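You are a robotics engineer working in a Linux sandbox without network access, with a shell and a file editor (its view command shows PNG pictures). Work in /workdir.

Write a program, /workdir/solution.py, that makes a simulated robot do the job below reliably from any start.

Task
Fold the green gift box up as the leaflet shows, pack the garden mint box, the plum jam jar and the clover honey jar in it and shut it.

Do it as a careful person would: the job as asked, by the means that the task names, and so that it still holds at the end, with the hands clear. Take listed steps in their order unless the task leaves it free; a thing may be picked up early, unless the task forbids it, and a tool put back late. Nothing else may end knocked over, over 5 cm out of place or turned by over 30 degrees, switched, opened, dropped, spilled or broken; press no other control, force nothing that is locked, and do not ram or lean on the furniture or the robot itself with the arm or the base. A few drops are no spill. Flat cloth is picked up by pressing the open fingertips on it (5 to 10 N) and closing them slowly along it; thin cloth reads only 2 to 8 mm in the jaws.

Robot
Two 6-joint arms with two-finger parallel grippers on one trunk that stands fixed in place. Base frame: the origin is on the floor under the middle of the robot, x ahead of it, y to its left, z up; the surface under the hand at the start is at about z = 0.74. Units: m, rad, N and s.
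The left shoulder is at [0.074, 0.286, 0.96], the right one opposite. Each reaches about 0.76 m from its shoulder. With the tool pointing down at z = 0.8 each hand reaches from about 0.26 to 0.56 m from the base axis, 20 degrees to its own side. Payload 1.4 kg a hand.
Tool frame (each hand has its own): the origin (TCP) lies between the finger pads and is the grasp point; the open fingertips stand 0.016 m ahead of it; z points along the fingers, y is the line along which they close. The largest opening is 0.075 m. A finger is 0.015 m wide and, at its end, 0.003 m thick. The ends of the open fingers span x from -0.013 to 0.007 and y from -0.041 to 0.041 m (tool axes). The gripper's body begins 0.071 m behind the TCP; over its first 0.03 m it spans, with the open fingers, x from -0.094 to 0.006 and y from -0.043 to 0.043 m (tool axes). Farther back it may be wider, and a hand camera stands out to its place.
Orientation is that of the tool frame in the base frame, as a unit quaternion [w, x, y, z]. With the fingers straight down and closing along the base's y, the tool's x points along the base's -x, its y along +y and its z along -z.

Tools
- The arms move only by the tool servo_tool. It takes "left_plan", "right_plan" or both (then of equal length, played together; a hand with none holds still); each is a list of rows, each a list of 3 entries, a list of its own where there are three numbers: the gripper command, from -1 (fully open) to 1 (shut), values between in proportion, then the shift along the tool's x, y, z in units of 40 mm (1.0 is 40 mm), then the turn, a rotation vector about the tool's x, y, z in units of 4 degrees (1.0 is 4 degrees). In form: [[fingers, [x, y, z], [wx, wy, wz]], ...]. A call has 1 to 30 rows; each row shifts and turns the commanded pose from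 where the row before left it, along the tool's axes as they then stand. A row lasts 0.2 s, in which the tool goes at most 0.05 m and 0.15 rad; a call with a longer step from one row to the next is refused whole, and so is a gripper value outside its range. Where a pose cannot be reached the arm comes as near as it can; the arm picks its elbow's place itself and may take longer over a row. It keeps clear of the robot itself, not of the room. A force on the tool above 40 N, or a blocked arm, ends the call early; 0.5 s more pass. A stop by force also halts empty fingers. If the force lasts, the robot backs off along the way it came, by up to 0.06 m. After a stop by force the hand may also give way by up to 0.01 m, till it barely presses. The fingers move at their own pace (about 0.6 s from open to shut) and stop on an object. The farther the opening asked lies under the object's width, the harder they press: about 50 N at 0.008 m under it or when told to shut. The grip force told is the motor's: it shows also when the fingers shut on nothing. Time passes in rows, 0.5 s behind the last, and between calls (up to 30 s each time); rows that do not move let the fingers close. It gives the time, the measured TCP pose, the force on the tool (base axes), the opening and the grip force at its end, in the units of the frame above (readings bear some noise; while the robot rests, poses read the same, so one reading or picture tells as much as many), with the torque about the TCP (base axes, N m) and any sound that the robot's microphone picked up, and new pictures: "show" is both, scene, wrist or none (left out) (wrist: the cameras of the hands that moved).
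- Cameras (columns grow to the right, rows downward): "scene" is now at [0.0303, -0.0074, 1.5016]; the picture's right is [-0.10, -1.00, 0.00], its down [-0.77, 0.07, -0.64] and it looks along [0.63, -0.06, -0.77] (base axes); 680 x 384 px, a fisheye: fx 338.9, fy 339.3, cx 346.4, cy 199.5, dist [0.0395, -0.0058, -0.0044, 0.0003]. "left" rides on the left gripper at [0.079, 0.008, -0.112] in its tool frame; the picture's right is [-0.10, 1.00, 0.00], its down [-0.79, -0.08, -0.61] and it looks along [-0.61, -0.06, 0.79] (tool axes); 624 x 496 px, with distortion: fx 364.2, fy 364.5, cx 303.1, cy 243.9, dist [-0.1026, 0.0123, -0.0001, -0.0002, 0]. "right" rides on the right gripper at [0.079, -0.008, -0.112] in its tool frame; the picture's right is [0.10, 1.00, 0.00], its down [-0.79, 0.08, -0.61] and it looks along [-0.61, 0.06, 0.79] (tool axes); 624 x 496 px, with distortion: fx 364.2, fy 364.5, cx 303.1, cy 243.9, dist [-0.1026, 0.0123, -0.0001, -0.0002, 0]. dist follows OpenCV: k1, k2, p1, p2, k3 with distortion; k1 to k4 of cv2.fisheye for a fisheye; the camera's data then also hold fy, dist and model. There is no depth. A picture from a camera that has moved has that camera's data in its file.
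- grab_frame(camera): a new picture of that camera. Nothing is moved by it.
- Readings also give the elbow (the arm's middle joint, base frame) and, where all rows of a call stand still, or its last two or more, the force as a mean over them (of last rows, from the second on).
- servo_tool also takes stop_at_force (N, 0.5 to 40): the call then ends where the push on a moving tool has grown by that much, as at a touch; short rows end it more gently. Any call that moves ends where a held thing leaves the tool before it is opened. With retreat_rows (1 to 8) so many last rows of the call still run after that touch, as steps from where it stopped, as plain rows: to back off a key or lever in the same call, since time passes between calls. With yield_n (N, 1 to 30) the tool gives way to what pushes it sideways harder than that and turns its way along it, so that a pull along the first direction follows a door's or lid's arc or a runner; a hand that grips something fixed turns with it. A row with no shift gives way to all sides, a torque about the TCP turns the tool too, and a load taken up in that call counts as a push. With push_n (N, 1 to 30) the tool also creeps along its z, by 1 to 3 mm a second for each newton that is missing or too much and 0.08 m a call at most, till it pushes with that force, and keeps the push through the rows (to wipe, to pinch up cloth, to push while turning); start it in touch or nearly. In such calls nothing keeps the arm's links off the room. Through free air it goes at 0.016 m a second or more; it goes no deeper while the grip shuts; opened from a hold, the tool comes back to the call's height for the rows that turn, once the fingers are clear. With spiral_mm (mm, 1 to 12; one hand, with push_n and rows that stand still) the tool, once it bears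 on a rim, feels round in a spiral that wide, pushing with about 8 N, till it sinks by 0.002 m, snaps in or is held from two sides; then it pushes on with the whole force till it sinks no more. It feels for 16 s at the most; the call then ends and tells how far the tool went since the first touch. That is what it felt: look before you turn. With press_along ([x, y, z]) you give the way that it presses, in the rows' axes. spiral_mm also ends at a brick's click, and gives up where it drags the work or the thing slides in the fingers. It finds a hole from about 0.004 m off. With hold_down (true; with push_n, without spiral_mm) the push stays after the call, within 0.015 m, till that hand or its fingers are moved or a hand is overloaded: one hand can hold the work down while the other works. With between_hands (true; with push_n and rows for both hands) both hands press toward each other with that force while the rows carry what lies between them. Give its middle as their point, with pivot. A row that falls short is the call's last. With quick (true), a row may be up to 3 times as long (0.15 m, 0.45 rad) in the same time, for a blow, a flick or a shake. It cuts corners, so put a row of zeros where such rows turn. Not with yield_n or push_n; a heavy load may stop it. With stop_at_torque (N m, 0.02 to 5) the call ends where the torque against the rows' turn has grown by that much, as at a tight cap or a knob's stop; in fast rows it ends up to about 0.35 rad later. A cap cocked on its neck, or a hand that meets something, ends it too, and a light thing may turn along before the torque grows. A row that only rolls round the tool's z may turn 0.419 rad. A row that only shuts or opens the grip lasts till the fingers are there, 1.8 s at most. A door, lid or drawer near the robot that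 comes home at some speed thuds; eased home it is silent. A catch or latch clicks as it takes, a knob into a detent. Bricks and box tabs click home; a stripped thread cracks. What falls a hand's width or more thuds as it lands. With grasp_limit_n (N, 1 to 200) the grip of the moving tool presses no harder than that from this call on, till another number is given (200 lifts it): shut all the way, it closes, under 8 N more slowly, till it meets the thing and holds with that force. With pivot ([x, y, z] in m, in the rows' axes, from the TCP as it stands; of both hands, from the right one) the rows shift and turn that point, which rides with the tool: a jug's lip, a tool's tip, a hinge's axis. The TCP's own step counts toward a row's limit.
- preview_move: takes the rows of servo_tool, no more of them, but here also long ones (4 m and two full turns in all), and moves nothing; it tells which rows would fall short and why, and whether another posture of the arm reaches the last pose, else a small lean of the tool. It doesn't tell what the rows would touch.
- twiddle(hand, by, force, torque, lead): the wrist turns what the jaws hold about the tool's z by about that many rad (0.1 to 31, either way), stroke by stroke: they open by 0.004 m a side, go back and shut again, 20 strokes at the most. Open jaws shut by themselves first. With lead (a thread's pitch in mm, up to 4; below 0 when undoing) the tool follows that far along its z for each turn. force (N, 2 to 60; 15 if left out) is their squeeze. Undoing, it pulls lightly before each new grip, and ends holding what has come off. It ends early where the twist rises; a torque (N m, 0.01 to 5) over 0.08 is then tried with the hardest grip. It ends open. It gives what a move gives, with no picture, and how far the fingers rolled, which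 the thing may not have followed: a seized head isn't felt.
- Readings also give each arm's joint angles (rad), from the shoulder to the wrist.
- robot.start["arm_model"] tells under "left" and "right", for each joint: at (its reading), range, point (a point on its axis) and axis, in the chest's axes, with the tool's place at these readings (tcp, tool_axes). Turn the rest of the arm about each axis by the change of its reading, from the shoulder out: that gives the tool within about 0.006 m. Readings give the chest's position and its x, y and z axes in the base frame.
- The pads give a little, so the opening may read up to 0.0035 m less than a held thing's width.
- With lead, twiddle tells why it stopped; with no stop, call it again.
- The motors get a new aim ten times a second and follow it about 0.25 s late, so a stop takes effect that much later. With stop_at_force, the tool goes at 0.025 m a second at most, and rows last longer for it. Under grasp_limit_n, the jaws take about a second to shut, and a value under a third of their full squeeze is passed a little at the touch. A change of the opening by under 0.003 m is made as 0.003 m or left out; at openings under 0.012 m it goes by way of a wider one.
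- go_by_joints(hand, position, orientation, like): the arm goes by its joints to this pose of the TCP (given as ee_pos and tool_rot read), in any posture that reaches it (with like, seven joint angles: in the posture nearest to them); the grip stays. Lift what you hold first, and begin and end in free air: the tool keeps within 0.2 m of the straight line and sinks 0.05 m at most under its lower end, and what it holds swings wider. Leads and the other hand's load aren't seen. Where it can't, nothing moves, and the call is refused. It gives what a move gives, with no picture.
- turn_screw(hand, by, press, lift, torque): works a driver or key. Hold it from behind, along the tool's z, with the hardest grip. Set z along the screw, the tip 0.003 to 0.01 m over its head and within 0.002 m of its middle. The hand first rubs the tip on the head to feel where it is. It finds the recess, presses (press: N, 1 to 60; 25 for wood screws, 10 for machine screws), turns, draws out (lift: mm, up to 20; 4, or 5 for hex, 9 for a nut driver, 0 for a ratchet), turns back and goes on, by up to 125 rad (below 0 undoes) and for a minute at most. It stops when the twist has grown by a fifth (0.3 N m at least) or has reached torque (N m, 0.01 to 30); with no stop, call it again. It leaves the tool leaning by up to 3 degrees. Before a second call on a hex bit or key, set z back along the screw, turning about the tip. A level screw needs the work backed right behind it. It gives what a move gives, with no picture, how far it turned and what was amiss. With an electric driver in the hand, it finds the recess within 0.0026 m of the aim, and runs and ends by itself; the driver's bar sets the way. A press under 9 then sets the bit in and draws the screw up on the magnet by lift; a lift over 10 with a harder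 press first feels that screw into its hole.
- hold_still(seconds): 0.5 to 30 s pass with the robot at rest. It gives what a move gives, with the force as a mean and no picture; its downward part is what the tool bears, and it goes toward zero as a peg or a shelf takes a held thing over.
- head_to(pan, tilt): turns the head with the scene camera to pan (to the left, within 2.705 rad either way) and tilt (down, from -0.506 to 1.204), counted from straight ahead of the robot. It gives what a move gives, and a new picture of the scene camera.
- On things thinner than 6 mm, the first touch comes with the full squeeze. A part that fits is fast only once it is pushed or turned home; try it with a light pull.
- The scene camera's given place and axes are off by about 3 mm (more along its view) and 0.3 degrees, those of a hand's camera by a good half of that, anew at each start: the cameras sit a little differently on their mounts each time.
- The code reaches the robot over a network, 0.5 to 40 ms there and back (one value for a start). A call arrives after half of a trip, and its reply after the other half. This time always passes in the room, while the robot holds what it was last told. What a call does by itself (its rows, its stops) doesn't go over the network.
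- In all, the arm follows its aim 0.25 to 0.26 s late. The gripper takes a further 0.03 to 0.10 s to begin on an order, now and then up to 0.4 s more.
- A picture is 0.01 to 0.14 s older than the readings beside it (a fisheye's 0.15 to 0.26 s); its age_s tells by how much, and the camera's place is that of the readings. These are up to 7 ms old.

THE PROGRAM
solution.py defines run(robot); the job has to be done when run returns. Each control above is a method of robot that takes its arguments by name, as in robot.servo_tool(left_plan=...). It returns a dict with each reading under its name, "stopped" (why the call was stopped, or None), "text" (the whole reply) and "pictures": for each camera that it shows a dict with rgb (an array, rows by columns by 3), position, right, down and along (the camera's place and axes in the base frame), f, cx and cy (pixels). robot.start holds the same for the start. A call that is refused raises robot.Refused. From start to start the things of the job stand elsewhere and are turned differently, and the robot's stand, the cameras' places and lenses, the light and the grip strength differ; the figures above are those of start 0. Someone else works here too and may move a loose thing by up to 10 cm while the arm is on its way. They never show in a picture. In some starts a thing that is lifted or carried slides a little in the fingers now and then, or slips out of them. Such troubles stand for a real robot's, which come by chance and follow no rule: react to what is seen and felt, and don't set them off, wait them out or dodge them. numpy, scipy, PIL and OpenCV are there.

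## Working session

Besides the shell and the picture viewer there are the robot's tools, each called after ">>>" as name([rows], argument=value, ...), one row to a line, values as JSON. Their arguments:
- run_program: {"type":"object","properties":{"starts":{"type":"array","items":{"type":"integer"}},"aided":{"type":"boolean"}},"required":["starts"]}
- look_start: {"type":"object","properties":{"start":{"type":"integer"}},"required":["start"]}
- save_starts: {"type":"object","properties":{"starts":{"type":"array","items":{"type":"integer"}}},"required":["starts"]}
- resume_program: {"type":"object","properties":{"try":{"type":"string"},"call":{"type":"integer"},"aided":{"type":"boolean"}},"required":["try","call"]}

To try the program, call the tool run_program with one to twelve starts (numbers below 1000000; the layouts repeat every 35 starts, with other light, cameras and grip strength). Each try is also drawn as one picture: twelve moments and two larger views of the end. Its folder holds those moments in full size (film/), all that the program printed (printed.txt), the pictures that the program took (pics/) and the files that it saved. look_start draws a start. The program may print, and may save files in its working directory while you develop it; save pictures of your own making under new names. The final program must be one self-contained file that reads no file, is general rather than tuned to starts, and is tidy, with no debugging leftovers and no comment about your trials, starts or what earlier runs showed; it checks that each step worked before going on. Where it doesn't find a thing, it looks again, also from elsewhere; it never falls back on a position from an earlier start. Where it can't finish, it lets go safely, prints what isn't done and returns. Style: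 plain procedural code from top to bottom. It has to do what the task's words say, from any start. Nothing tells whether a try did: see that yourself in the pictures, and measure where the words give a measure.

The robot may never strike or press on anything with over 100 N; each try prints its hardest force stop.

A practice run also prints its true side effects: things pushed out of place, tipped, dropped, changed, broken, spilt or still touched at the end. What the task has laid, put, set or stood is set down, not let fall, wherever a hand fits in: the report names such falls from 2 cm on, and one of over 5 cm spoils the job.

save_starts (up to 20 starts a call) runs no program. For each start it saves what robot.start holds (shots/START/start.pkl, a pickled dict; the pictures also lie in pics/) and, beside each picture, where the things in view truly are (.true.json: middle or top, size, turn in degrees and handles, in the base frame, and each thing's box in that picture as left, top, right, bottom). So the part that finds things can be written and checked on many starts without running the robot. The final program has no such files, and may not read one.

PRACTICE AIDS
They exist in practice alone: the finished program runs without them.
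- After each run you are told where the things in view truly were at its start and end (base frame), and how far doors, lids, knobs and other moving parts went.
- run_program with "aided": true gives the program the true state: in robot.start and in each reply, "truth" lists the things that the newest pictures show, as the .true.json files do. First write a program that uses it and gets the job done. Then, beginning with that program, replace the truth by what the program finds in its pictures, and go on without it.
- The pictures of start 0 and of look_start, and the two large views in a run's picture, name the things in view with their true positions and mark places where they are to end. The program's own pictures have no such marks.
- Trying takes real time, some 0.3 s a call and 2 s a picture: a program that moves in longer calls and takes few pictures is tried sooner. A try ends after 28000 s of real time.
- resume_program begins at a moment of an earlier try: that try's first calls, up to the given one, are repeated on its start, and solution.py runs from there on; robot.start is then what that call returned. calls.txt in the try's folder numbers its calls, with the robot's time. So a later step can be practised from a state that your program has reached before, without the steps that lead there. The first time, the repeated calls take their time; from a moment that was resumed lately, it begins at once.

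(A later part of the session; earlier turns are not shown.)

```bash
cd /workdir/dev && ls && cat arm.py
```

```text
arm.py
ba.py
base.py
blank0.py
blank1.py
cal.pkl
cal2.pkl
cam.py
chk.py
dbg.py
e12.py
e13.py
e14.py
e15.py
e16.py
e17.py
e18.py
e19.py
e20.py
e21.py
e22.py
e23.py
e24.py
e25.py
e26.py
e27.py
e28.py
e29.py
e30.py
e31.py
e32.py
e33.py
e34.py
e35.py
e36.py
e37.py
e38.py
e39.py
e40.py
fold.py
g1.py
g10.py
g2.py
g3.py
g4.py
g5.py
g6.py
g7.py
g8.py
g9.py
geo.py
kin.py
lay.py
lg.py
lg2.py
log.pkl
marks.pkl
mk
motion.py
old
ortho.png
out.txt
pr
pvx.pkl
sh.py
t.jpg
t.png
t2.png
tabs.py
vis.py
import re
import numpy as np
import cv2
from scipy.spatial.transform import Rotation

# ---------------------------------------------------------------- geometry

def turn(axis, degrees):
    return Rotation.from_rotvec(np.radians(degrees) * np.array(axis, float)).as_matrix()
def from_vector(v):
    return cv2.Rodrigues(np.asarray(v, float))[0]
def to_vector(R):
    return Rotation.from_matrix(R).as_rotvec()
def rx(a):
    return np.array([[1, 0, 0], [0, np.cos(a), -np.sin(a)], [0, np.sin(a), np.cos(a)]])
def ry(a):
    return np.array([[np.cos(a), 0, np.sin(a)], [0, 1, 0], [-np.sin(a), 0, np.cos(a)]])
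def rz(a):
    return np.array([[np.cos(a), -np.sin(a), 0], [np.sin(a), np.cos(a), 0], [0, 0, 1]])
def cos(degrees):
    return np.cos(np.radians(degrees))
def sin(degrees):
    return np.sin(np.radians(degrees))
def vec(*v):
    return np.array(v, float)

# ---------------------------------------------------------------- arms
SIDE = {'left': 1, 'right': -1}
Q_LOW = vec(-2.58, -1.535, 0.035, -1.535, -1.535, -2.059)
Q_HIGH = vec(2.58, 2.059, 3.054, 1.535, 1.535, 2.059)
STIFFNESS = vec(80, 80, 80, 20, 10, 10)
FLANGE = vec(0.044, 0, 0.1663)
TIP = vec(0, 0, 0.016)
S = {}

def shoulder(h):
    return vec(0.06, 0.3 * SIDE[h], 0.96)
def frames(h, q):
    R = rz(q[0])
    points, axes = [shoulder(h)], [R[:, 2]]
    p = points[0] + R @ [0.02, 0, 0]
    for j, link in ((1, [0, 0, 0.264]), (2, [-0.06, 0, 0.245]), (3, [0, 0, 0.074])):
        points.append(p); axes.append(R[:, 1])
        R = R @ ry(q[j]); p = p + R @ link
    points += [p, p]
    axes.append(R[:, 0]); R = R @ rx(q[4]); axes.append(R[:, 2])
    return np.array(points), np.array(axes), R @ rz(q[5])
def fk(h, q):
    points, _, R = frames(h, q)
    return points[5] + R @ FLANGE, R
def ik(h, p, R):
    w = p - R @ FLANGE - shoulder(h)
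    q1 = np.arctan2(w[1], w[0])
    M = rz(-q1) @ R
    phi = np.arctan2(M[0, 2], M[2, 2]) % (2 * np.pi)
    r, z = np.hypot(w[0], w[1]) - 0.02 - 0.074 * np.sin(phi), w[2] - 0.074 * np.cos(phi)
    a, b = 0.264, np.hypot(0.06, 0.245)
    c = (r * r + z * z - a * a - b * b) / (2 * a * b)
    e = np.arccos(np.clip(c, -1, 1))
    q2 = np.arctan2(r, z) - np.arctan2(b * np.sin(e), a + b * np.cos(e))
    q3 = e + np.arctan2(0.06, 0.245)
    q = vec(q1, q2, q3, phi - q2 - q3, np.arcsin(np.clip(-M[1, 2], -1, 1)), np.arctan2(M[1, 0], M[1, 1]))
    return q, min(np.min(q - Q_LOW), np.min(Q_HIGH - q), (1 - c) * 3)
def gravity(h, q):
    P, A, R = frames(h, q)
    centres = np.array([(P[1] + P[2]) / 2, (P[2] + P[3]) / 2, (P[3] + P[5]) / 2, P[5], P[5] + R @ [0.005, 0, 0.09]])
    weights = vec(1.47, 0.98, 0.47, 0.4, 0.55) * 9.81
    torque = np.zeros(6)
    for j in range(1, 6):
        d = weights[j - 1:] @ (centres[j - 1:] - P[j])
        torque[j] = d[0] * A[j, 1] - d[1] * A[j, 0]
    return torque
def joint_error(h, q, cal):
    g = gravity(h, q)
    return cal['offset'] + cal['sag'] * g + cal['play'] * np.tanh(g / 0.1)
def true_pose(h, q, cal=None):
    cal = cal or S[h]['cal']
    p, R = fk(h, q + joint_error(h, q, cal))
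    Q = from_vector(cal['mount'][3:])
    return Q @ (p - shoulder(h)) + shoulder(h) + cal['mount'][:3], Q @ R
def reading_for(h, p, R):
    cal = S[h]['cal']
    Q = from_vector(cal['mount'][3:])
    q, margin = ik(h, Q.T @ (p - shoulder(h) - cal['mount'][:3]) + shoulder(h), Q.T @ R)
    q = q - joint_error(h, q, cal)
    return q, min(margin + 0.03, np.min(q - Q_LOW), np.min(Q_HIGH - q))
def friction(h, q):
    g = gravity(h, q)[1]
    return vec(0.55, 0.6 + 0.18 * abs(g), 1.39, 0.43, 0.19, 0.16) / STIFFNESS, vec(0, -0.04 * g, -0.19, 0, 0, 0) / STIFFNESS
def read(reply):
    for h in SIDE:
        a, s = reply[h + '_joint angles'], -SIDE[h]
        S[h]['q'] = vec(s * a[0], a[1], a[3], a[4], s * (a[5] - np.pi / 2), s * a[6])
        S[h]['force'] = vec(*reply.get(h + '_mean force', reply[h + '_wrist_force']))
        S[h]['width'] = reply[h + '_width'] * 1000
        S[h]['grip'] = reply[h + '_gripper_force']
    S['reply'], S['last'] = reply, reply['text']
    return reply

# ---------------------------------------------------------------- poses in the box's frame (mm)
def world(p):
    return S['box'][0] + S['box'][1] @ np.asarray(p, float) / 1000
def local(p):
    return (np.asarray(p) - S['box'][0]) @ S['box'][1] * 1000
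def hand(camera, toward=0, lean=0):
    """fingers down, the camera toward one azimuth, then leaned over toward another"""
    return turn([-sin(toward), cos(toward), 0], lean) @ rz(np.radians(camera)) @ np.diag([1.0, -1, -1])
def pose(p, R, width=None, force=(0, 0, 0)):
    Q = S['box'][1]
    return world(p), Q @ R, width, Q @ vec(*force)
def tip(h):
    p, R = true_pose(h, S[h]['q'])
    return p + R @ TIP, R
def target(h, p, R):
    q, margin = reading_for(h, p - R @ TIP, R)
    if margin < 0:
        print('UNREACHABLE', h, local(p).round(), q.round(2))
    return q

def send(plans, **options):
    """plays the rows (joint command and opening) of one hand or both"""
    n = max(len(rows) for rows in plans.values())
    plans = {h: rows + rows[-1:] * (n - len(rows)) for h, rows in plans.items()}
    last = {h: (S[h]['command'], S[h]['opening']) for h in SIDE}
    call = {}
    for h, rows in plans.items():
        p, R = fk(h, S[h]['command'])
        call[h + '_plan'] = []
        for q, width in rows[:30]:
            p2, R2 = fk(h, q)
            call[h + '_plan'].append([float(np.clip(1 - width / 37.5, -1, 1)), (R.T @ (p2 - p) / 0.04).tolist(), (to_vector(R.T @ R2) / np.radians(4)).tolist()])
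            p, R = p2, R2
            S[h]['command'], S[h]['opening'] = q, width
    reply = read(S['robot'].servo_tool(**call, **options))
    if reply['stopped'] or 'out of reach' in reply['text']:
        for h in SIDE:
            S[h]['command'] = S[h]['q']
        if 'left the tool' not in str(reply['stopped']):
            raise RuntimeError(str(reply['stopped']) + ' '.join(l for l in reply['text'].split('\n') if 'reach' in l))
        print('LEFT THE TOOL', reply['stopped'][:30])
        done = min(n - 1, int(re.search(r'row (\d+)', reply['stopped']).group(1)))
        rest = {h: plans[h][done:] if h in plans else [last[h]] for h in SIDE}
        send({h: steps(h, S[h]['q'], *rest[h][0]) + rest[h][1:] for h in SIDE})
    elif n > 30:
        send({h: rows[30:] for h, rows in plans.items()}, **options)
def steps(h, q0, q1, width):
    """rows that take the command from q0 to q1, none longer than a row may be"""
    n = 1
    while True:
        qs = [q0 + (q1 - q0) * i / n for i in range(n + 1)]
        ps = [fk(h, q) for q in qs]
        over = max(max(np.linalg.norm(a[0] - b[0]) / 0.047, np.linalg.norm(to_vector(a[1].T @ b[1])) / 0.143) for a, b in zip(ps, ps[1:]))
        if over <= 1:
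            return [(q, width) for q in qs[1:]]
        n = int(np.ceil(n * over))
def command_for(h, point, force):
    """the joint command that holds the present target against friction and gives this push"""
    arm = S[h]
    P, A, R = frames(h, arm['target'])
    point = point + R @ arm.get('contact', np.zeros(3))
    dead, bias = friction(h, arm['target'])
    lead = arm['way'] * dead + bias + arm['trim']
    return np.clip(arm['target'] + lead + np.cross(A, point - P) @ force / STIFFNESS, Q_LOW, Q_HIGH)
def plan(h, keys, speed):
    arm = S[h]
    p0, R0, w0, F0 = arm['aim']
    command, at, rows = arm['command'], arm['q'].copy(), []
    for p, R, w, F in keys:
        w = w0 if w is None else w
        v = to_vector(R0.T @ R)
        n = int(np.ceil(max(1, np.linalg.norm(p - p0) * 5000 / speed, np.linalg.norm(v) / min(0.11, speed / 800), np.linalg.norm(F - F0) / 5)))
        for t in np.arange(1, n + 1) / n:
            point, force = p0 + (p - p0) * t, F0 + (F - F0) * t
            q = target(h, point, R0 @ from_vector(v * t))
            if force.any():
                arm['way'], at = np.tanh((q - arm['target']) / 0.004), q
                arm['trim'] = arm['trim'] * 0.8
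            else:
                moves = np.abs(q - at) > 0.002
                way = np.where(moves, np.sign(q - at), arm['way'])
                arm['trim'] = np.where(way == arm['way'], arm['trim'] * 0.9, 0)
                arm['way'], at = way, np.where(moves, q, at)
            arm['target'] = q
            new = command_for(h, point, force)
            rows += steps(h, command, new, w if w == 0 else w0 + (w - w0) * t)
            command = new
        p0, R0, w0, F0 = p, R, w, F
    arm['aim'] = p0, R0, w0, F0
    return rows
def move(h, keys, speed=120, rest=1, **options):
    rows = plan(h, keys, speed)
    send({h: rows + rows[-1:] * rest}, **options)
def move_both(left, right, speed=120, rest=1, **options):
    plans = {'left': plan('left', left, speed), 'right': plan('right', right, speed)}
    n = max(len(rows) for rows in plans.values()) + rest
    send({h: rows + rows[-1:] * (n - len(rows)) for h, rows in plans.items()}, **options)
def travel(h, key):
    arm = S[h]
    p, R, w, F = key
    w = arm['opening'] if w is None else w
    q = target(h, p, R)
    arm.update(aim=(p, R, w, F), target=q, way=np.sign(q - arm['q']), trim=np.zeros(6))
    rows = steps(h, arm['command'], command_for(h, p, F), w)
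    send({h: rows + rows[-1:]})
def settle(h, within=1.5, tries=3):
    arm = S[h]
    for _ in range(tries):
        if np.linalg.norm(tip(h)[0] - arm['aim'][0]) * 1000 < within:
            return
        error = arm['target'] - arm['q']
        way = np.where(np.abs(error) > 0.0015, np.sign(error), arm['way'])
        arm['trim'] = np.clip(np.where(way * arm['way'] > 0, arm['trim'] + error, 0), -0.06, 0.06)
        arm['way'] = way
        rows = steps(h, arm['command'], command_for(h, arm['aim'][0], arm['aim'][3]), arm['opening'])
        send({h: rows + rows[-1:]})
def bear(h, newtons):
    """a hand that is in touch presses down till its reading shows that force; gives the push that it took"""
    p, R, w, F = S[h]['aim']
    for _ in range(4):
        missing = newtons - S[h]['force'][2]
        if abs(missing) < 2.5:
            break
        F = F - [0, 0, np.clip(missing, -12, 14)]
        move(h, [(p, R, w, F)], rest=2)
    return -F[2]
def wait(seconds):
    read(S['robot'].hold_still(seconds=seconds))
def begin(robot):
    S.update(robot=robot, left={}, right={})
    read(robot.start)
    for h in SIDE:
        S[h].update(command=S[h]['q'], target=S[h]['q'], opening=75, way=np.zeros(6), trim=np.zeros(6),
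                    cal=dict(offset=np.zeros(6), sag=np.zeros(6), play=np.zeros(6), mount=np.zeros(6)))
        S[h]['aim'] = (*tip(h), 75, np.zeros(3))
```

```bash
cd /workdir/dev && cat fold.py
```

```text
# ---------------------------------------------------------------- folding
def pinch(h, crease, out, length, R, tilt, inside=7, strokes=1):
    o = vec(cos(out), sin(out), 0)
    start = min(75, length + inside + 7)
    def key(d, angle, z=3, gap=start, width=start, press=0):
        T = turn([-o[1], o[0], 0], -angle)
        return pose(vec(*crease, z) - o * d + T @ (o * gap / 2 + [0, 0, 7 * max(0, -R[2, 0])]), T @ R, width, (0, 0, -press))
    travel(h, key(inside, -3, 70))
    raised = 0
    for stroke in range(strokes):
        move(h, [key(inside, -3, 14)])
        settle(h); where(h,'hover')
        move(h, [key(inside, -3, press=18)], speed=30); where(h,'press')
        d = start / 2 - (local(tip(h)[0]) - vec(*crease, 0)) @ o
        move(h, [key(d, -3, gap=length * cos(raised) + d, width=0, press=18)], rest=5, grasp_limit_n=14); where(h,'squeeze')
        gap = S[h]['width'] + 2
        move(h, [key(d, a, gap=gap - 2 * sin(a), width=0, press=18) for a in np.linspace(2, tilt, 10)], speed=60, rest=2, grasp_limit_n=9); where(h,'tilt')
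        move(h, [key(d, a, gap=gap, width=0, press=18) for a in np.linspace(tilt, tilt * 0.6, 4)], speed=80, rest=0)
        move(h, [key(d, tilt * 0.6, gap=start, width=start, press=8)], rest=2, grasp_limit_n=200)
        move(h, [key(d, tilt * 0.4, 15), key(d, 0, 20)])
        raised = 0.66 * (raised + tilt) - 12
    move(h, [key(d, 0, 90)])
def hold(h, p, R, press=25):
    travel(h, pose(vec(*p, 100) - R[:, 2] * [40, 40, 0], R, 0))
    move(h, [pose((*p, 16), R)])
    settle(h, 2.5)
    move(h, [pose((*p, 3), R, 0, (0, 0, -3))], speed=30)
    bear(h, press); where(h,'hold')
def let_go(h, height=90):
    p, R, w, F = S[h]['aim']
    move(h, [(p, R, w, F * 0), (p + [0, 0, 0.02], R, w, F * 0), (p + [0, 0, height / 1000] - R[:, 2] * [0.05, 0.05, 0], R, w, F * 0)])
def finger(p, R, width, which, force=(0, 0, 0)):
    """the pose that puts the straight edge of one fingertip (the one on the side 'which') at p"""
    return pose(vec(*p) - R @ [7, np.sign(R[:, 1] @ which) * width / 2, 0], R, width, force)
def behind(wall, x, angle, r):
    """a point on the outer face of the front (-1) or back (+1) wall"""
    return vec(x, wall * (59 + r * cos(angle) + 1.5 * sin(angle)), 1.5 + r * sin(angle) - 1.5 * cos(angle))
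def spring(wall, angle, r):
    """the push that the crease of that wall takes"""
    return vec(0, -wall * sin(angle), cos(angle)) * (100 + 1.6 * angle) / r
def on_lid(angle, x, width, dip=0, pitch=22, push=0, press=0):
    """the right hand at the lid's right side, its lower finger on the outer face of the lid or its wing"""
    R = turn([1, 0, 0], angle - 90) @ turn([0, 0, 1], -dip) @ hand(0, 0, 90 - pitch)
    inward = vec(0, -sin(angle), cos(angle))
    p = behind(1, x, angle, 121) + inward * (1.5 * (width == 0) + max(0, x - 87) * np.tan(np.radians(dip)))
    return finger(p, R, width, -inward, spring(1, angle, 121) * push - vec(0, 0, press))
def raise_lid():
    R = turn([1, 0, 0], -90) @ turn([0, 0, 1], -28) @ hand(0, 0, 110)
    def low(x, z, width=40, press=0):
        return finger((x, 180, z), R, width, [0, 0, -1], (0, 0, -press))
    travel('right', low(170, 70))
    move('right', [low(165, 9)])
    settle('right', 2.5); where('right','hover')
    move('right', [low(160, 3, press=3), low(125, 3, press=2)], speed=40, rest=0); where('right')
    move('right', [low(104, 8)], speed=40); settle('right', 3); where('right')
    move('right', [low(104, 10, 8), on_lid(1, 104, 0, 28, -20)], speed=60, rest=4, grasp_limit_n=30); where('right', 'wing'); truth()
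    move('right', [on_lid(a, 104, 0, dip, -20, push) for a, dip, push in ((4, 28, 2), (14, 26, 2), (24, 25, 1))], speed=70)
    settle('right', 3); where('right'); truth(('scene','right'))
    move('right', [on_lid(24, 104, 30, 24, -18, 1)], rest=2)
    move('right', [on_lid(25, 68, 30, 21, -10, 1)], speed=60); where('right')
    move('right', [on_lid(37, 70, 30, 17, 2, 1), on_lid(50, 72, 30, 10, 11, 1), on_lid(65, 76, 24, 3, 19, 1), on_lid(77, 78, 16, push=1)], speed=70); settle('right', 3)
    move('right', [on_lid(77, 78, 0, push=1)], rest=5, grasp_limit_n=30)
    move('right', [on_lid(77, 78, 0, press=4)]); where('right', 'lid')
def on_front(angle, r, width, lean, force=(0, 0, 0), shift=(0, 0, 0)):
    return finger(behind(-1, 14, angle, r) + shift, turn([1, 0, 0], lean) @ hand(180, 180, 43), width, [0, -1, 0], force)
def brace(h, force):
    p, R, w, F = S[h]['aim']
    move(h, [(p, R, w, S['box'][1] @ vec(*force, F[2]))], rest=0)
def overfold_front(top):
    travel('left', pose((-170, -60, 130), hand(200, 200, 30), 75))
    travel('left', on_front(21, 62.6, 75, 4, shift=(0, -7, 60)))
    move('left', [on_front(21, 62.6, 75, 4, shift=(0, -7, -17))]); settle('left')
    brace('right', (0, -3))
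    move('left', [on_front(21, 62.6, 75, 4, (0, 4, 0), (0, 0, -17))], speed=40)
    move('left', [on_front(a, 62.6, 75, lean, (0, 3.5, 1.5), (0, 0, -d)) for a, lean, d in ((35, 6, 17), (50, 9, 16), (65, 13, 14))], speed=50)
    move('left', [on_front(85, 62.6, 60, 17, (0, 4, 1), (0, 0, -10))], speed=50); where('left','80')
    move('left', [on_front(a, 54, width, lean, spring(-1, a, 54) * more) for a, width, lean, more in ((100, 45, 22, 1), (120, 40, 26, 1), (135, 32, 28, 1.3), (top, 24, 28, 1.7))], speed=70)
    settle('left', 2, 3); where('left'); truth(('scene','right'))
    wait(10)
    brace('right', (0, 0))
    move('left', [on_front(a, 50, 50, lean) for a, lean in ((120, 26), (95, 20), (70, 12))] + [on_front(70, 50, 50, 10, shift=(0, 0, 50))])
def own(h, R):
    """an orientation meant for the right side of the box, as the hand h needs it on its own side"""
    return R if h == 'right' else np.diag([-1, 1, 1]) @ R @ np.diag([1, -1, 1])
def across(h, v):
    return vec(*v) * [-SIDE[h], 1, 1]
def on_wall(h, angle, r, width, press=0):
    return pose(across(h, behind(-1, 58, angle, r) + [0, 1.5, 0]), own(h, turn([1, 0, 0], 90 - angle) @ hand(0, 0, 32)), width, (0, 0, -press))
def grip_front(h, angle=85):
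    travel(h, on_wall(h, angle, 110, 40))
    move(h, [on_wall(h, angle, 38, 36)])
    settle(h)
    move(h, [on_wall(h, angle, 38, 0)], rest=5, grasp_limit_n=25)
    move(h, [on_wall(h, angle, 38, 0, 14)]); where(h, 'grip')
def release_lid(h):
    p, R, w, F = S[h]['aim']
    move(h, [(p, R, 60, F * 0)], rest=3, grasp_limit_n=200)
    move(h, [(p + S['box'][1] @ across(h, (0.1, 0, 0)), R, 60, F * 0)])
def release(h, height=80):
    p, R, w, F = S[h]['aim']
    move(h, [(p, R, w, F * 0)], rest=0)
    move(h, [(p, R, 30, F * 0)], rest=2, grasp_limit_n=200)
    move(h, [(p + [0, 0, height / 1000], R, 30, F * 0)])
def on_ear(h, wall, angle, r=42, push=1, gap=0, lift=0):
    along, normal = vec(cos(angle), -wall * sin(angle), 0), vec(sin(angle), wall * cos(angle), 0)
    p = vec(94.9, 0, 24 + lift) + along * r + normal * (6 + gap)
    p = turn([wall, 0, 0], -5 if wall < 0 else -3) @ p + [0, wall * 59, 1.5]
    if wall < 0:
        R = hand(-12, -8, 40)
    else:
        R = hand(np.interp(angle, [20, 115], [-104, -112]), np.interp(angle, [20, 70, 115, 142], [5, -20, -40, -55]), np.interp(angle, [20, 70], [45, 52]))
    force = -normal * 100 / r
    return pose(across(h, p), own(h, R), 0, across(h, force * push))
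def fold_ear(h, wall, top):
    if wall < 0:
        travel(h, on_ear(h, wall, 0, 45, 0, 28, 60))
        move(h, [on_ear(h, wall, 0, 42, 0, 24)], rest=0)
    else:
        travel(h, on_ear(h, wall, 0, 80, 0, -20, 25))
        move(h, [on_ear(h, wall, 0, 72, 0, 16), on_ear(h, wall, 0, 42, 0, 16)]); settle(h, 2.5)
    move(h, [on_ear(h, wall, a) for a in np.linspace(0, top, 10)], speed=70)
    settle(h, 2.5, 2); where(h); truth(('scene', h))
    wait(4)
    move(h, [on_ear(h, wall, a, push=0) for a in (105, 85, 65)] + [on_ear(h, wall, 55, 50, 0, 25, 25), on_ear(h, wall, 40, 50, 0, 25, 80)])
def on_inner(h, outer, inner, r=45):
    """a point on the outside of a side's inner wall, and the direction into it"""
    top = max(0, min(inner / 2, inner - 22))
    R, t = folded({'right outer': outer, 'right top': top, 'right inner': inner - top})['right inner']
    return R @ [168.2 + r, 20, 0] + t, R[:, 2]
def side_key(h, p, lean, width, force=(0, 0, 0), pitch=30):
    R = turn([0, 1, 0], lean) @ hand(-90, -90, pitch)
    return finger(across(h, p), own(h, R), width, across(h, [-1, 0, 0]), across(h, force))
def roll_side(h, lid=True):
    other = 'left' if h == 'right' else 'right'
    edge = on_inner(h, 0, 22, 60.3)[0]
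    travel(h, side_key(h, edge + [14, 0, 70], 32, 0))
    move(h, [side_key(h, edge + [14, 0, -17], 32, 0)]); settle(h); where(h, 'down')
    keys = [side_key(h, on_inner(h, o, i, 60.3)[0] + [2, 0, -18], 32, 0, (-4, 0, 0)) for o, i in ((0, 22), (1, 40), (4, 55), (14, 66))]
    move(h, keys, speed=50); where(h, 'ride'); truth(('scene', h))
    for group in (((30, 70, 32, 20, 38), (50, 72, 32, 72, 46)), ((72, 76, 30, 72, 48), (90, 86, 24, 60, 48)), ((90, 110, 14, 54, 48), (90, 130, 6, 42, 49), (90, 150, 0, 30, 50))):
        keys = []
        for outer, inner, lean, width, pitch in group:
            p, n = on_inner(h, outer, inner, 43)
            keys.append(side_key(h, p - 3 * n, lean, width, 3.3 * n if outer < 90 else (-1, 0, -3.3), pitch))
        move(h, keys, speed=50, grasp_limit_n=15); where(h, 'roll'); truth(('scene', h))
        if inner == 86 and lid:
            move(other, [on_lid(94, 78, 0, press=4)], speed=60); settle(other); where(other); truth()
def grip_side(h, y=-12, pitch=30):
    travel(h, side_key(h, (75, y - 20, 110), 0, 40, pitch=pitch))
    move(h, [side_key(h, (76, y, 32), 0, 38, pitch=pitch)]); settle(h)
    move(h, [side_key(h, (95, y, 32), 0, 0, pitch=pitch)], rest=5, grasp_limit_n=30)
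    move(h, [side_key(h, (95, y, 32), 0, 0, (0, 0, -12), pitch=pitch)]); where(h, 'side')
def latch(h):
    def clamp(width, press, z=16, rest=3, grip=200):
        move(h, [side_key(h, (95 - width / 2, 20, z), 0, width, (0, 0, -press), pitch=50)], speed=40, rest=rest, grasp_limit_n=grip); where(h, 'w%d' % width); truth()
        return 'click' in S['last']
    S[h]['contact'] = vec(.007, 0, -.083)
    clamp(0, 0, 34, 5)
    clamp(34, 0, 34, 1)
    clamp(34, 6)
    light = bear(h, 9)
    for _ in range(4):
        clamp(34, light)
        hard = bear(h, 30)
        clamp(34, hard, rest=15)
        clamp(34, light - 3, rest=1)
        clamp(0, light - 3, rest=5)
        clamp(0, hard - 6, rest=2)
        hard = bear(h, 30)
        heard = any(clamp(width, hard, rest=rest, grip=grip) for width, grip, rest in ((0, 12, 2), (0, 5, 12), (16, 30, 5)))
        if heard:
            clamp(16, hard, rest=8)
            break
    move(h, [side_key(h, (84, 20, 28), 0, 24, pitch=50)], speed=30, rest=2, grasp_limit_n=200)
    S[h]['contact'] = np.zeros(3)
    return heard
def on_flat_ear(side, angle, r, width, press=0):
    R = turn([0, side, 0], 90 - angle) @ hand(-90, -90, 41)
    return pose(vec(side * (94.9 + r * cos(angle)), 97, 1.5 + r * sin(angle)), R, width, (0, 0, -press))
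def flip_ear(side, top):
    h = 'left'
    travel(h, on_flat_ear(side, 60, 100, 40))
    move(h, [on_flat_ear(side, 52, 65, 40)]); settle(h); where(h, 'down')
    move(h, [on_flat_ear(side, 52, 28, 30)], speed=60); where(h, 'under')
    move(h, [on_flat_ear(side, 52, 28, 0)], rest=5, grasp_limit_n=30); where(h, 'grip')
    move(h, [on_flat_ear(side, a, 28, 0, 7) for a in np.linspace(56, top, 8)], speed=90); where(h, 'over')
    wait(5)
    move(h, [on_flat_ear(side, a, 28, 0, 5) for a in (120, 92)], speed=120)
    move(h, [on_flat_ear(side, 90, 30, 30)], rest=2, grasp_limit_n=200)
    move(h, [on_flat_ear(side, 90, 100, 30)])

def carry(h, x, y, yaw):
    """slides the box, held by this hand, to that place on the table"""
    p, R, w, F = S[h]['aim']
    (c0, Q0), up = S['box'], vec(0, 0, 0.004)
    keys = [(p + up, R, w, F * 0)]
    yaw0 = np.degrees(np.arctan2(Q0[1, 0], Q0[0, 0]))
    for t in np.linspace(0.25, 1, 4):
        c, T = c0 + (vec(x, y, c0[2]) - c0) * t, turn([0, 0, 1], (yaw - yaw0) * t)
        keys.append((c + T @ (p - c0) + up, T @ R, w, F * 0))
    move(h, keys + [(c + T @ (p - c0), T @ R, w, F)], speed=60)
    S['box'] = c, T @ Q0

# ---------------------------------------------------------------- packing
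# name: width, place in the box, lean of the hand, fingertips above the thing's foot and beyond its middle, squeeze
ITEMS = {'garden mint box': (45, (-36, 5), 36, 12, 8, 14), 'plum jam jar': (43, (40, -17), 30, 22, 9, 30), 'clover honey jar': (43, (16, 26), 44, 24, 11, 30)}
def pack(name, foot, azimuth):
    h = 'right'
    size, place, lean, up, beyond, squeeze = ITEMS[name]
    R = hand(azimuth, azimuth, lean)
    p = foot + vec(-cos(azimuth) * beyond, -sin(azimuth) * beyond, up) / 1000
    none = np.zeros(3)
    travel(h, (p + [0, 0, 0.12], R, 68, none))
    move(h, [(p + [0, 0, 0.04], R, 68, none)]); settle(h)
    move(h, [(p, R, 68, none)], speed=60); settle(h); where(h, 'at')
    move(h, [(p, R, 0, none)], rest=5, grasp_limit_n=squeeze); where(h, 'grip')
    move(h, [(p + [0, 0, 0.09], R, 0, none)], speed=100)
    R, x, y = hand(-90, -90, lean), place[0], place[1] + beyond
    move(h, [pose((x + 100, y - 20, up + 95), R, 0), pose((x, y - 6, up + 95), R, 0)], speed=150); settle(h); where(h, 'over')
    move(h, [pose((x, y, up + 14), R, 0)], speed=70); settle(h); where(h, 'low')
    move(h, [pose((x, y, up + 2), R, 0, (0, 0, -3))], speed=30); where(h, 'set')
    move(h, [pose((x, y, up + 2), R, size + 9)], rest=2, grasp_limit_n=200)
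    move(h, [pose((x, y - 8, up + 30), R, size + 9), pose((x, y - 20, up + 100), R, size + 9)])

# ---------------------------------------------------------------- the lid
def on_wing(h, angle, gap=0, push=1, d=42):
    along, normal = vec(cos(angle), -sin(angle), 0), vec(sin(angle), cos(angle), 0)
    toward = np.interp(angle, [0, 40, 140], [-12, -22, -90])
    R = hand(toward, toward, np.interp(angle, [0, 140], [42, 56]))
    return pose(across(h, vec(87.1, 60, 123) + along * d + normal * (5 + gap)), own(h, R), 0, across(h, -normal * 3 * push))
def fold_wing(h, top):
    travel(h, on_wing(h, 0, 22, 0, 100))
    move(h, [on_wing(h, 0, 22, 0, 80), on_wing(h, 0, 22, 0)]); settle(h, 2.5)
    move(h, [on_wing(h, a) for a in np.linspace(0, top, 12)], speed=70)
    settle(h, 2.5, 2); where(h); truth(('scene', h))
    wait(4)
    move(h, [on_wing(h, a, push=0) for a in (140, 115, 95)] + [on_wing(h, 80, 20, 0, 60)])
def lid_point(x, lid, s, off=0):
    return vec(x, 60 - s * sin(lid) + off * cos(lid), 64.5 + s * cos(lid) + off * sin(lid))
def tuck_point(x, lid, tuck, d, off=0):
    a = lid + tuck
    return lid_point(x, lid, 114.4) + vec(0, off * cos(a) - d * sin(a), d * cos(a) + off * sin(a))
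def on_tuck(lid, tuck, width, force=(0, 0, 0), out=0, off=0):
    R = turn([1, 0, 0], lid + tuck) @ hand(0, 0, 55)
    return pose(tuck_point(40 + out * sin(55), lid, tuck, 22 + out * cos(55), off), R, width, force)
def fold_tuck():
    h = 'right'
    travel(h, on_tuck(0, 0, 50, out=90))
    move(h, [on_tuck(0, 0, 50)]); settle(h)
    move(h, [on_tuck(0, 0, 0)], rest=5, grasp_limit_n=40); where(h, 'tuck')
    move(h, [on_tuck(0, 0, 0, (0, 0, -7))] + [on_tuck(-2, a, 0, (0, 2, -7)) for a in (15, 40, 65, 90)], speed=90); where(h); truth()
    wait(2)
    move(h, [on_tuck(a, 88 - a * 0.8, 0, (0, -f, -g)) for a, f, g in ((8, 3, 7), (18, 3, 6), (30, 1, 5), (42, 0, 4))], speed=70); settle(h, 3); where(h); truth()
def lid_finger(lid, press, gap=0):
    return pose(lid_point(-40, lid, 48, 3.5 + gap), hand(180, 175, 35), 0, -vec(0, cos(lid), sin(lid)) * press)
def tuck_finger(lid, tuck, press, gap=0):
    a = lid + tuck
    return pose(tuck_point(10, lid, tuck, 32, 5 + gap), hand(-45, -45, 50), 0, -vec(0, cos(a), sin(a)) * press)
def shut_lid():
    move('right', [on_tuck(35, 50, 0)], rest=0)
    move('right', [on_tuck(35, 50, 30, off=8)], rest=2, grasp_limit_n=200)
    move('right', [on_tuck(35, 50, 30, out=80, off=8)]); a = truth(set_box=True)
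    lid, tuck = a.get('lid', 20), a.get('tuck', 50); expect(lid=lid, tuck=tuck)
    mark('t')
    travel('left', pose((-170, 60, 170), hand(180, 185, 35), 0))
    move('left', [lid_finger(lid, 0, 25)]); settle('left')
    travel('right', tuck_finger(lid, tuck, 0, 40))
    move('right', [tuck_finger(lid, tuck, 0, 8)]); settle('right')
    path = [(lid, tuck, 0, 0), (35, tuck + 5, 1, 1), (45, 75, 2, 3), (50, 95, 5, 5), (54, 112, 8, 6), (61, 117, 9, 6), (69, 111, 9, 5)]
    for l, t, f, g in path:
        move_both([lid_finger(l, f)], [tuck_finger(l, t, g)], speed=50); where('left'); where('right'); truth(); expect(lid=l, tuck=t)
    move('right', [tuck_finger(69, 111, 0, 30)]); truth(); expect(lid=90, tuck=90)
    move('left', [lid_finger(80, 10), lid_finger(91, 14)], speed=40); bear('left', 18); where('left'); truth()
    wait(5)
    move('left', [lid_finger(90, 0, 10), lid_finger(90, 0, 90)]); truth()
    wait(10); truth()
```

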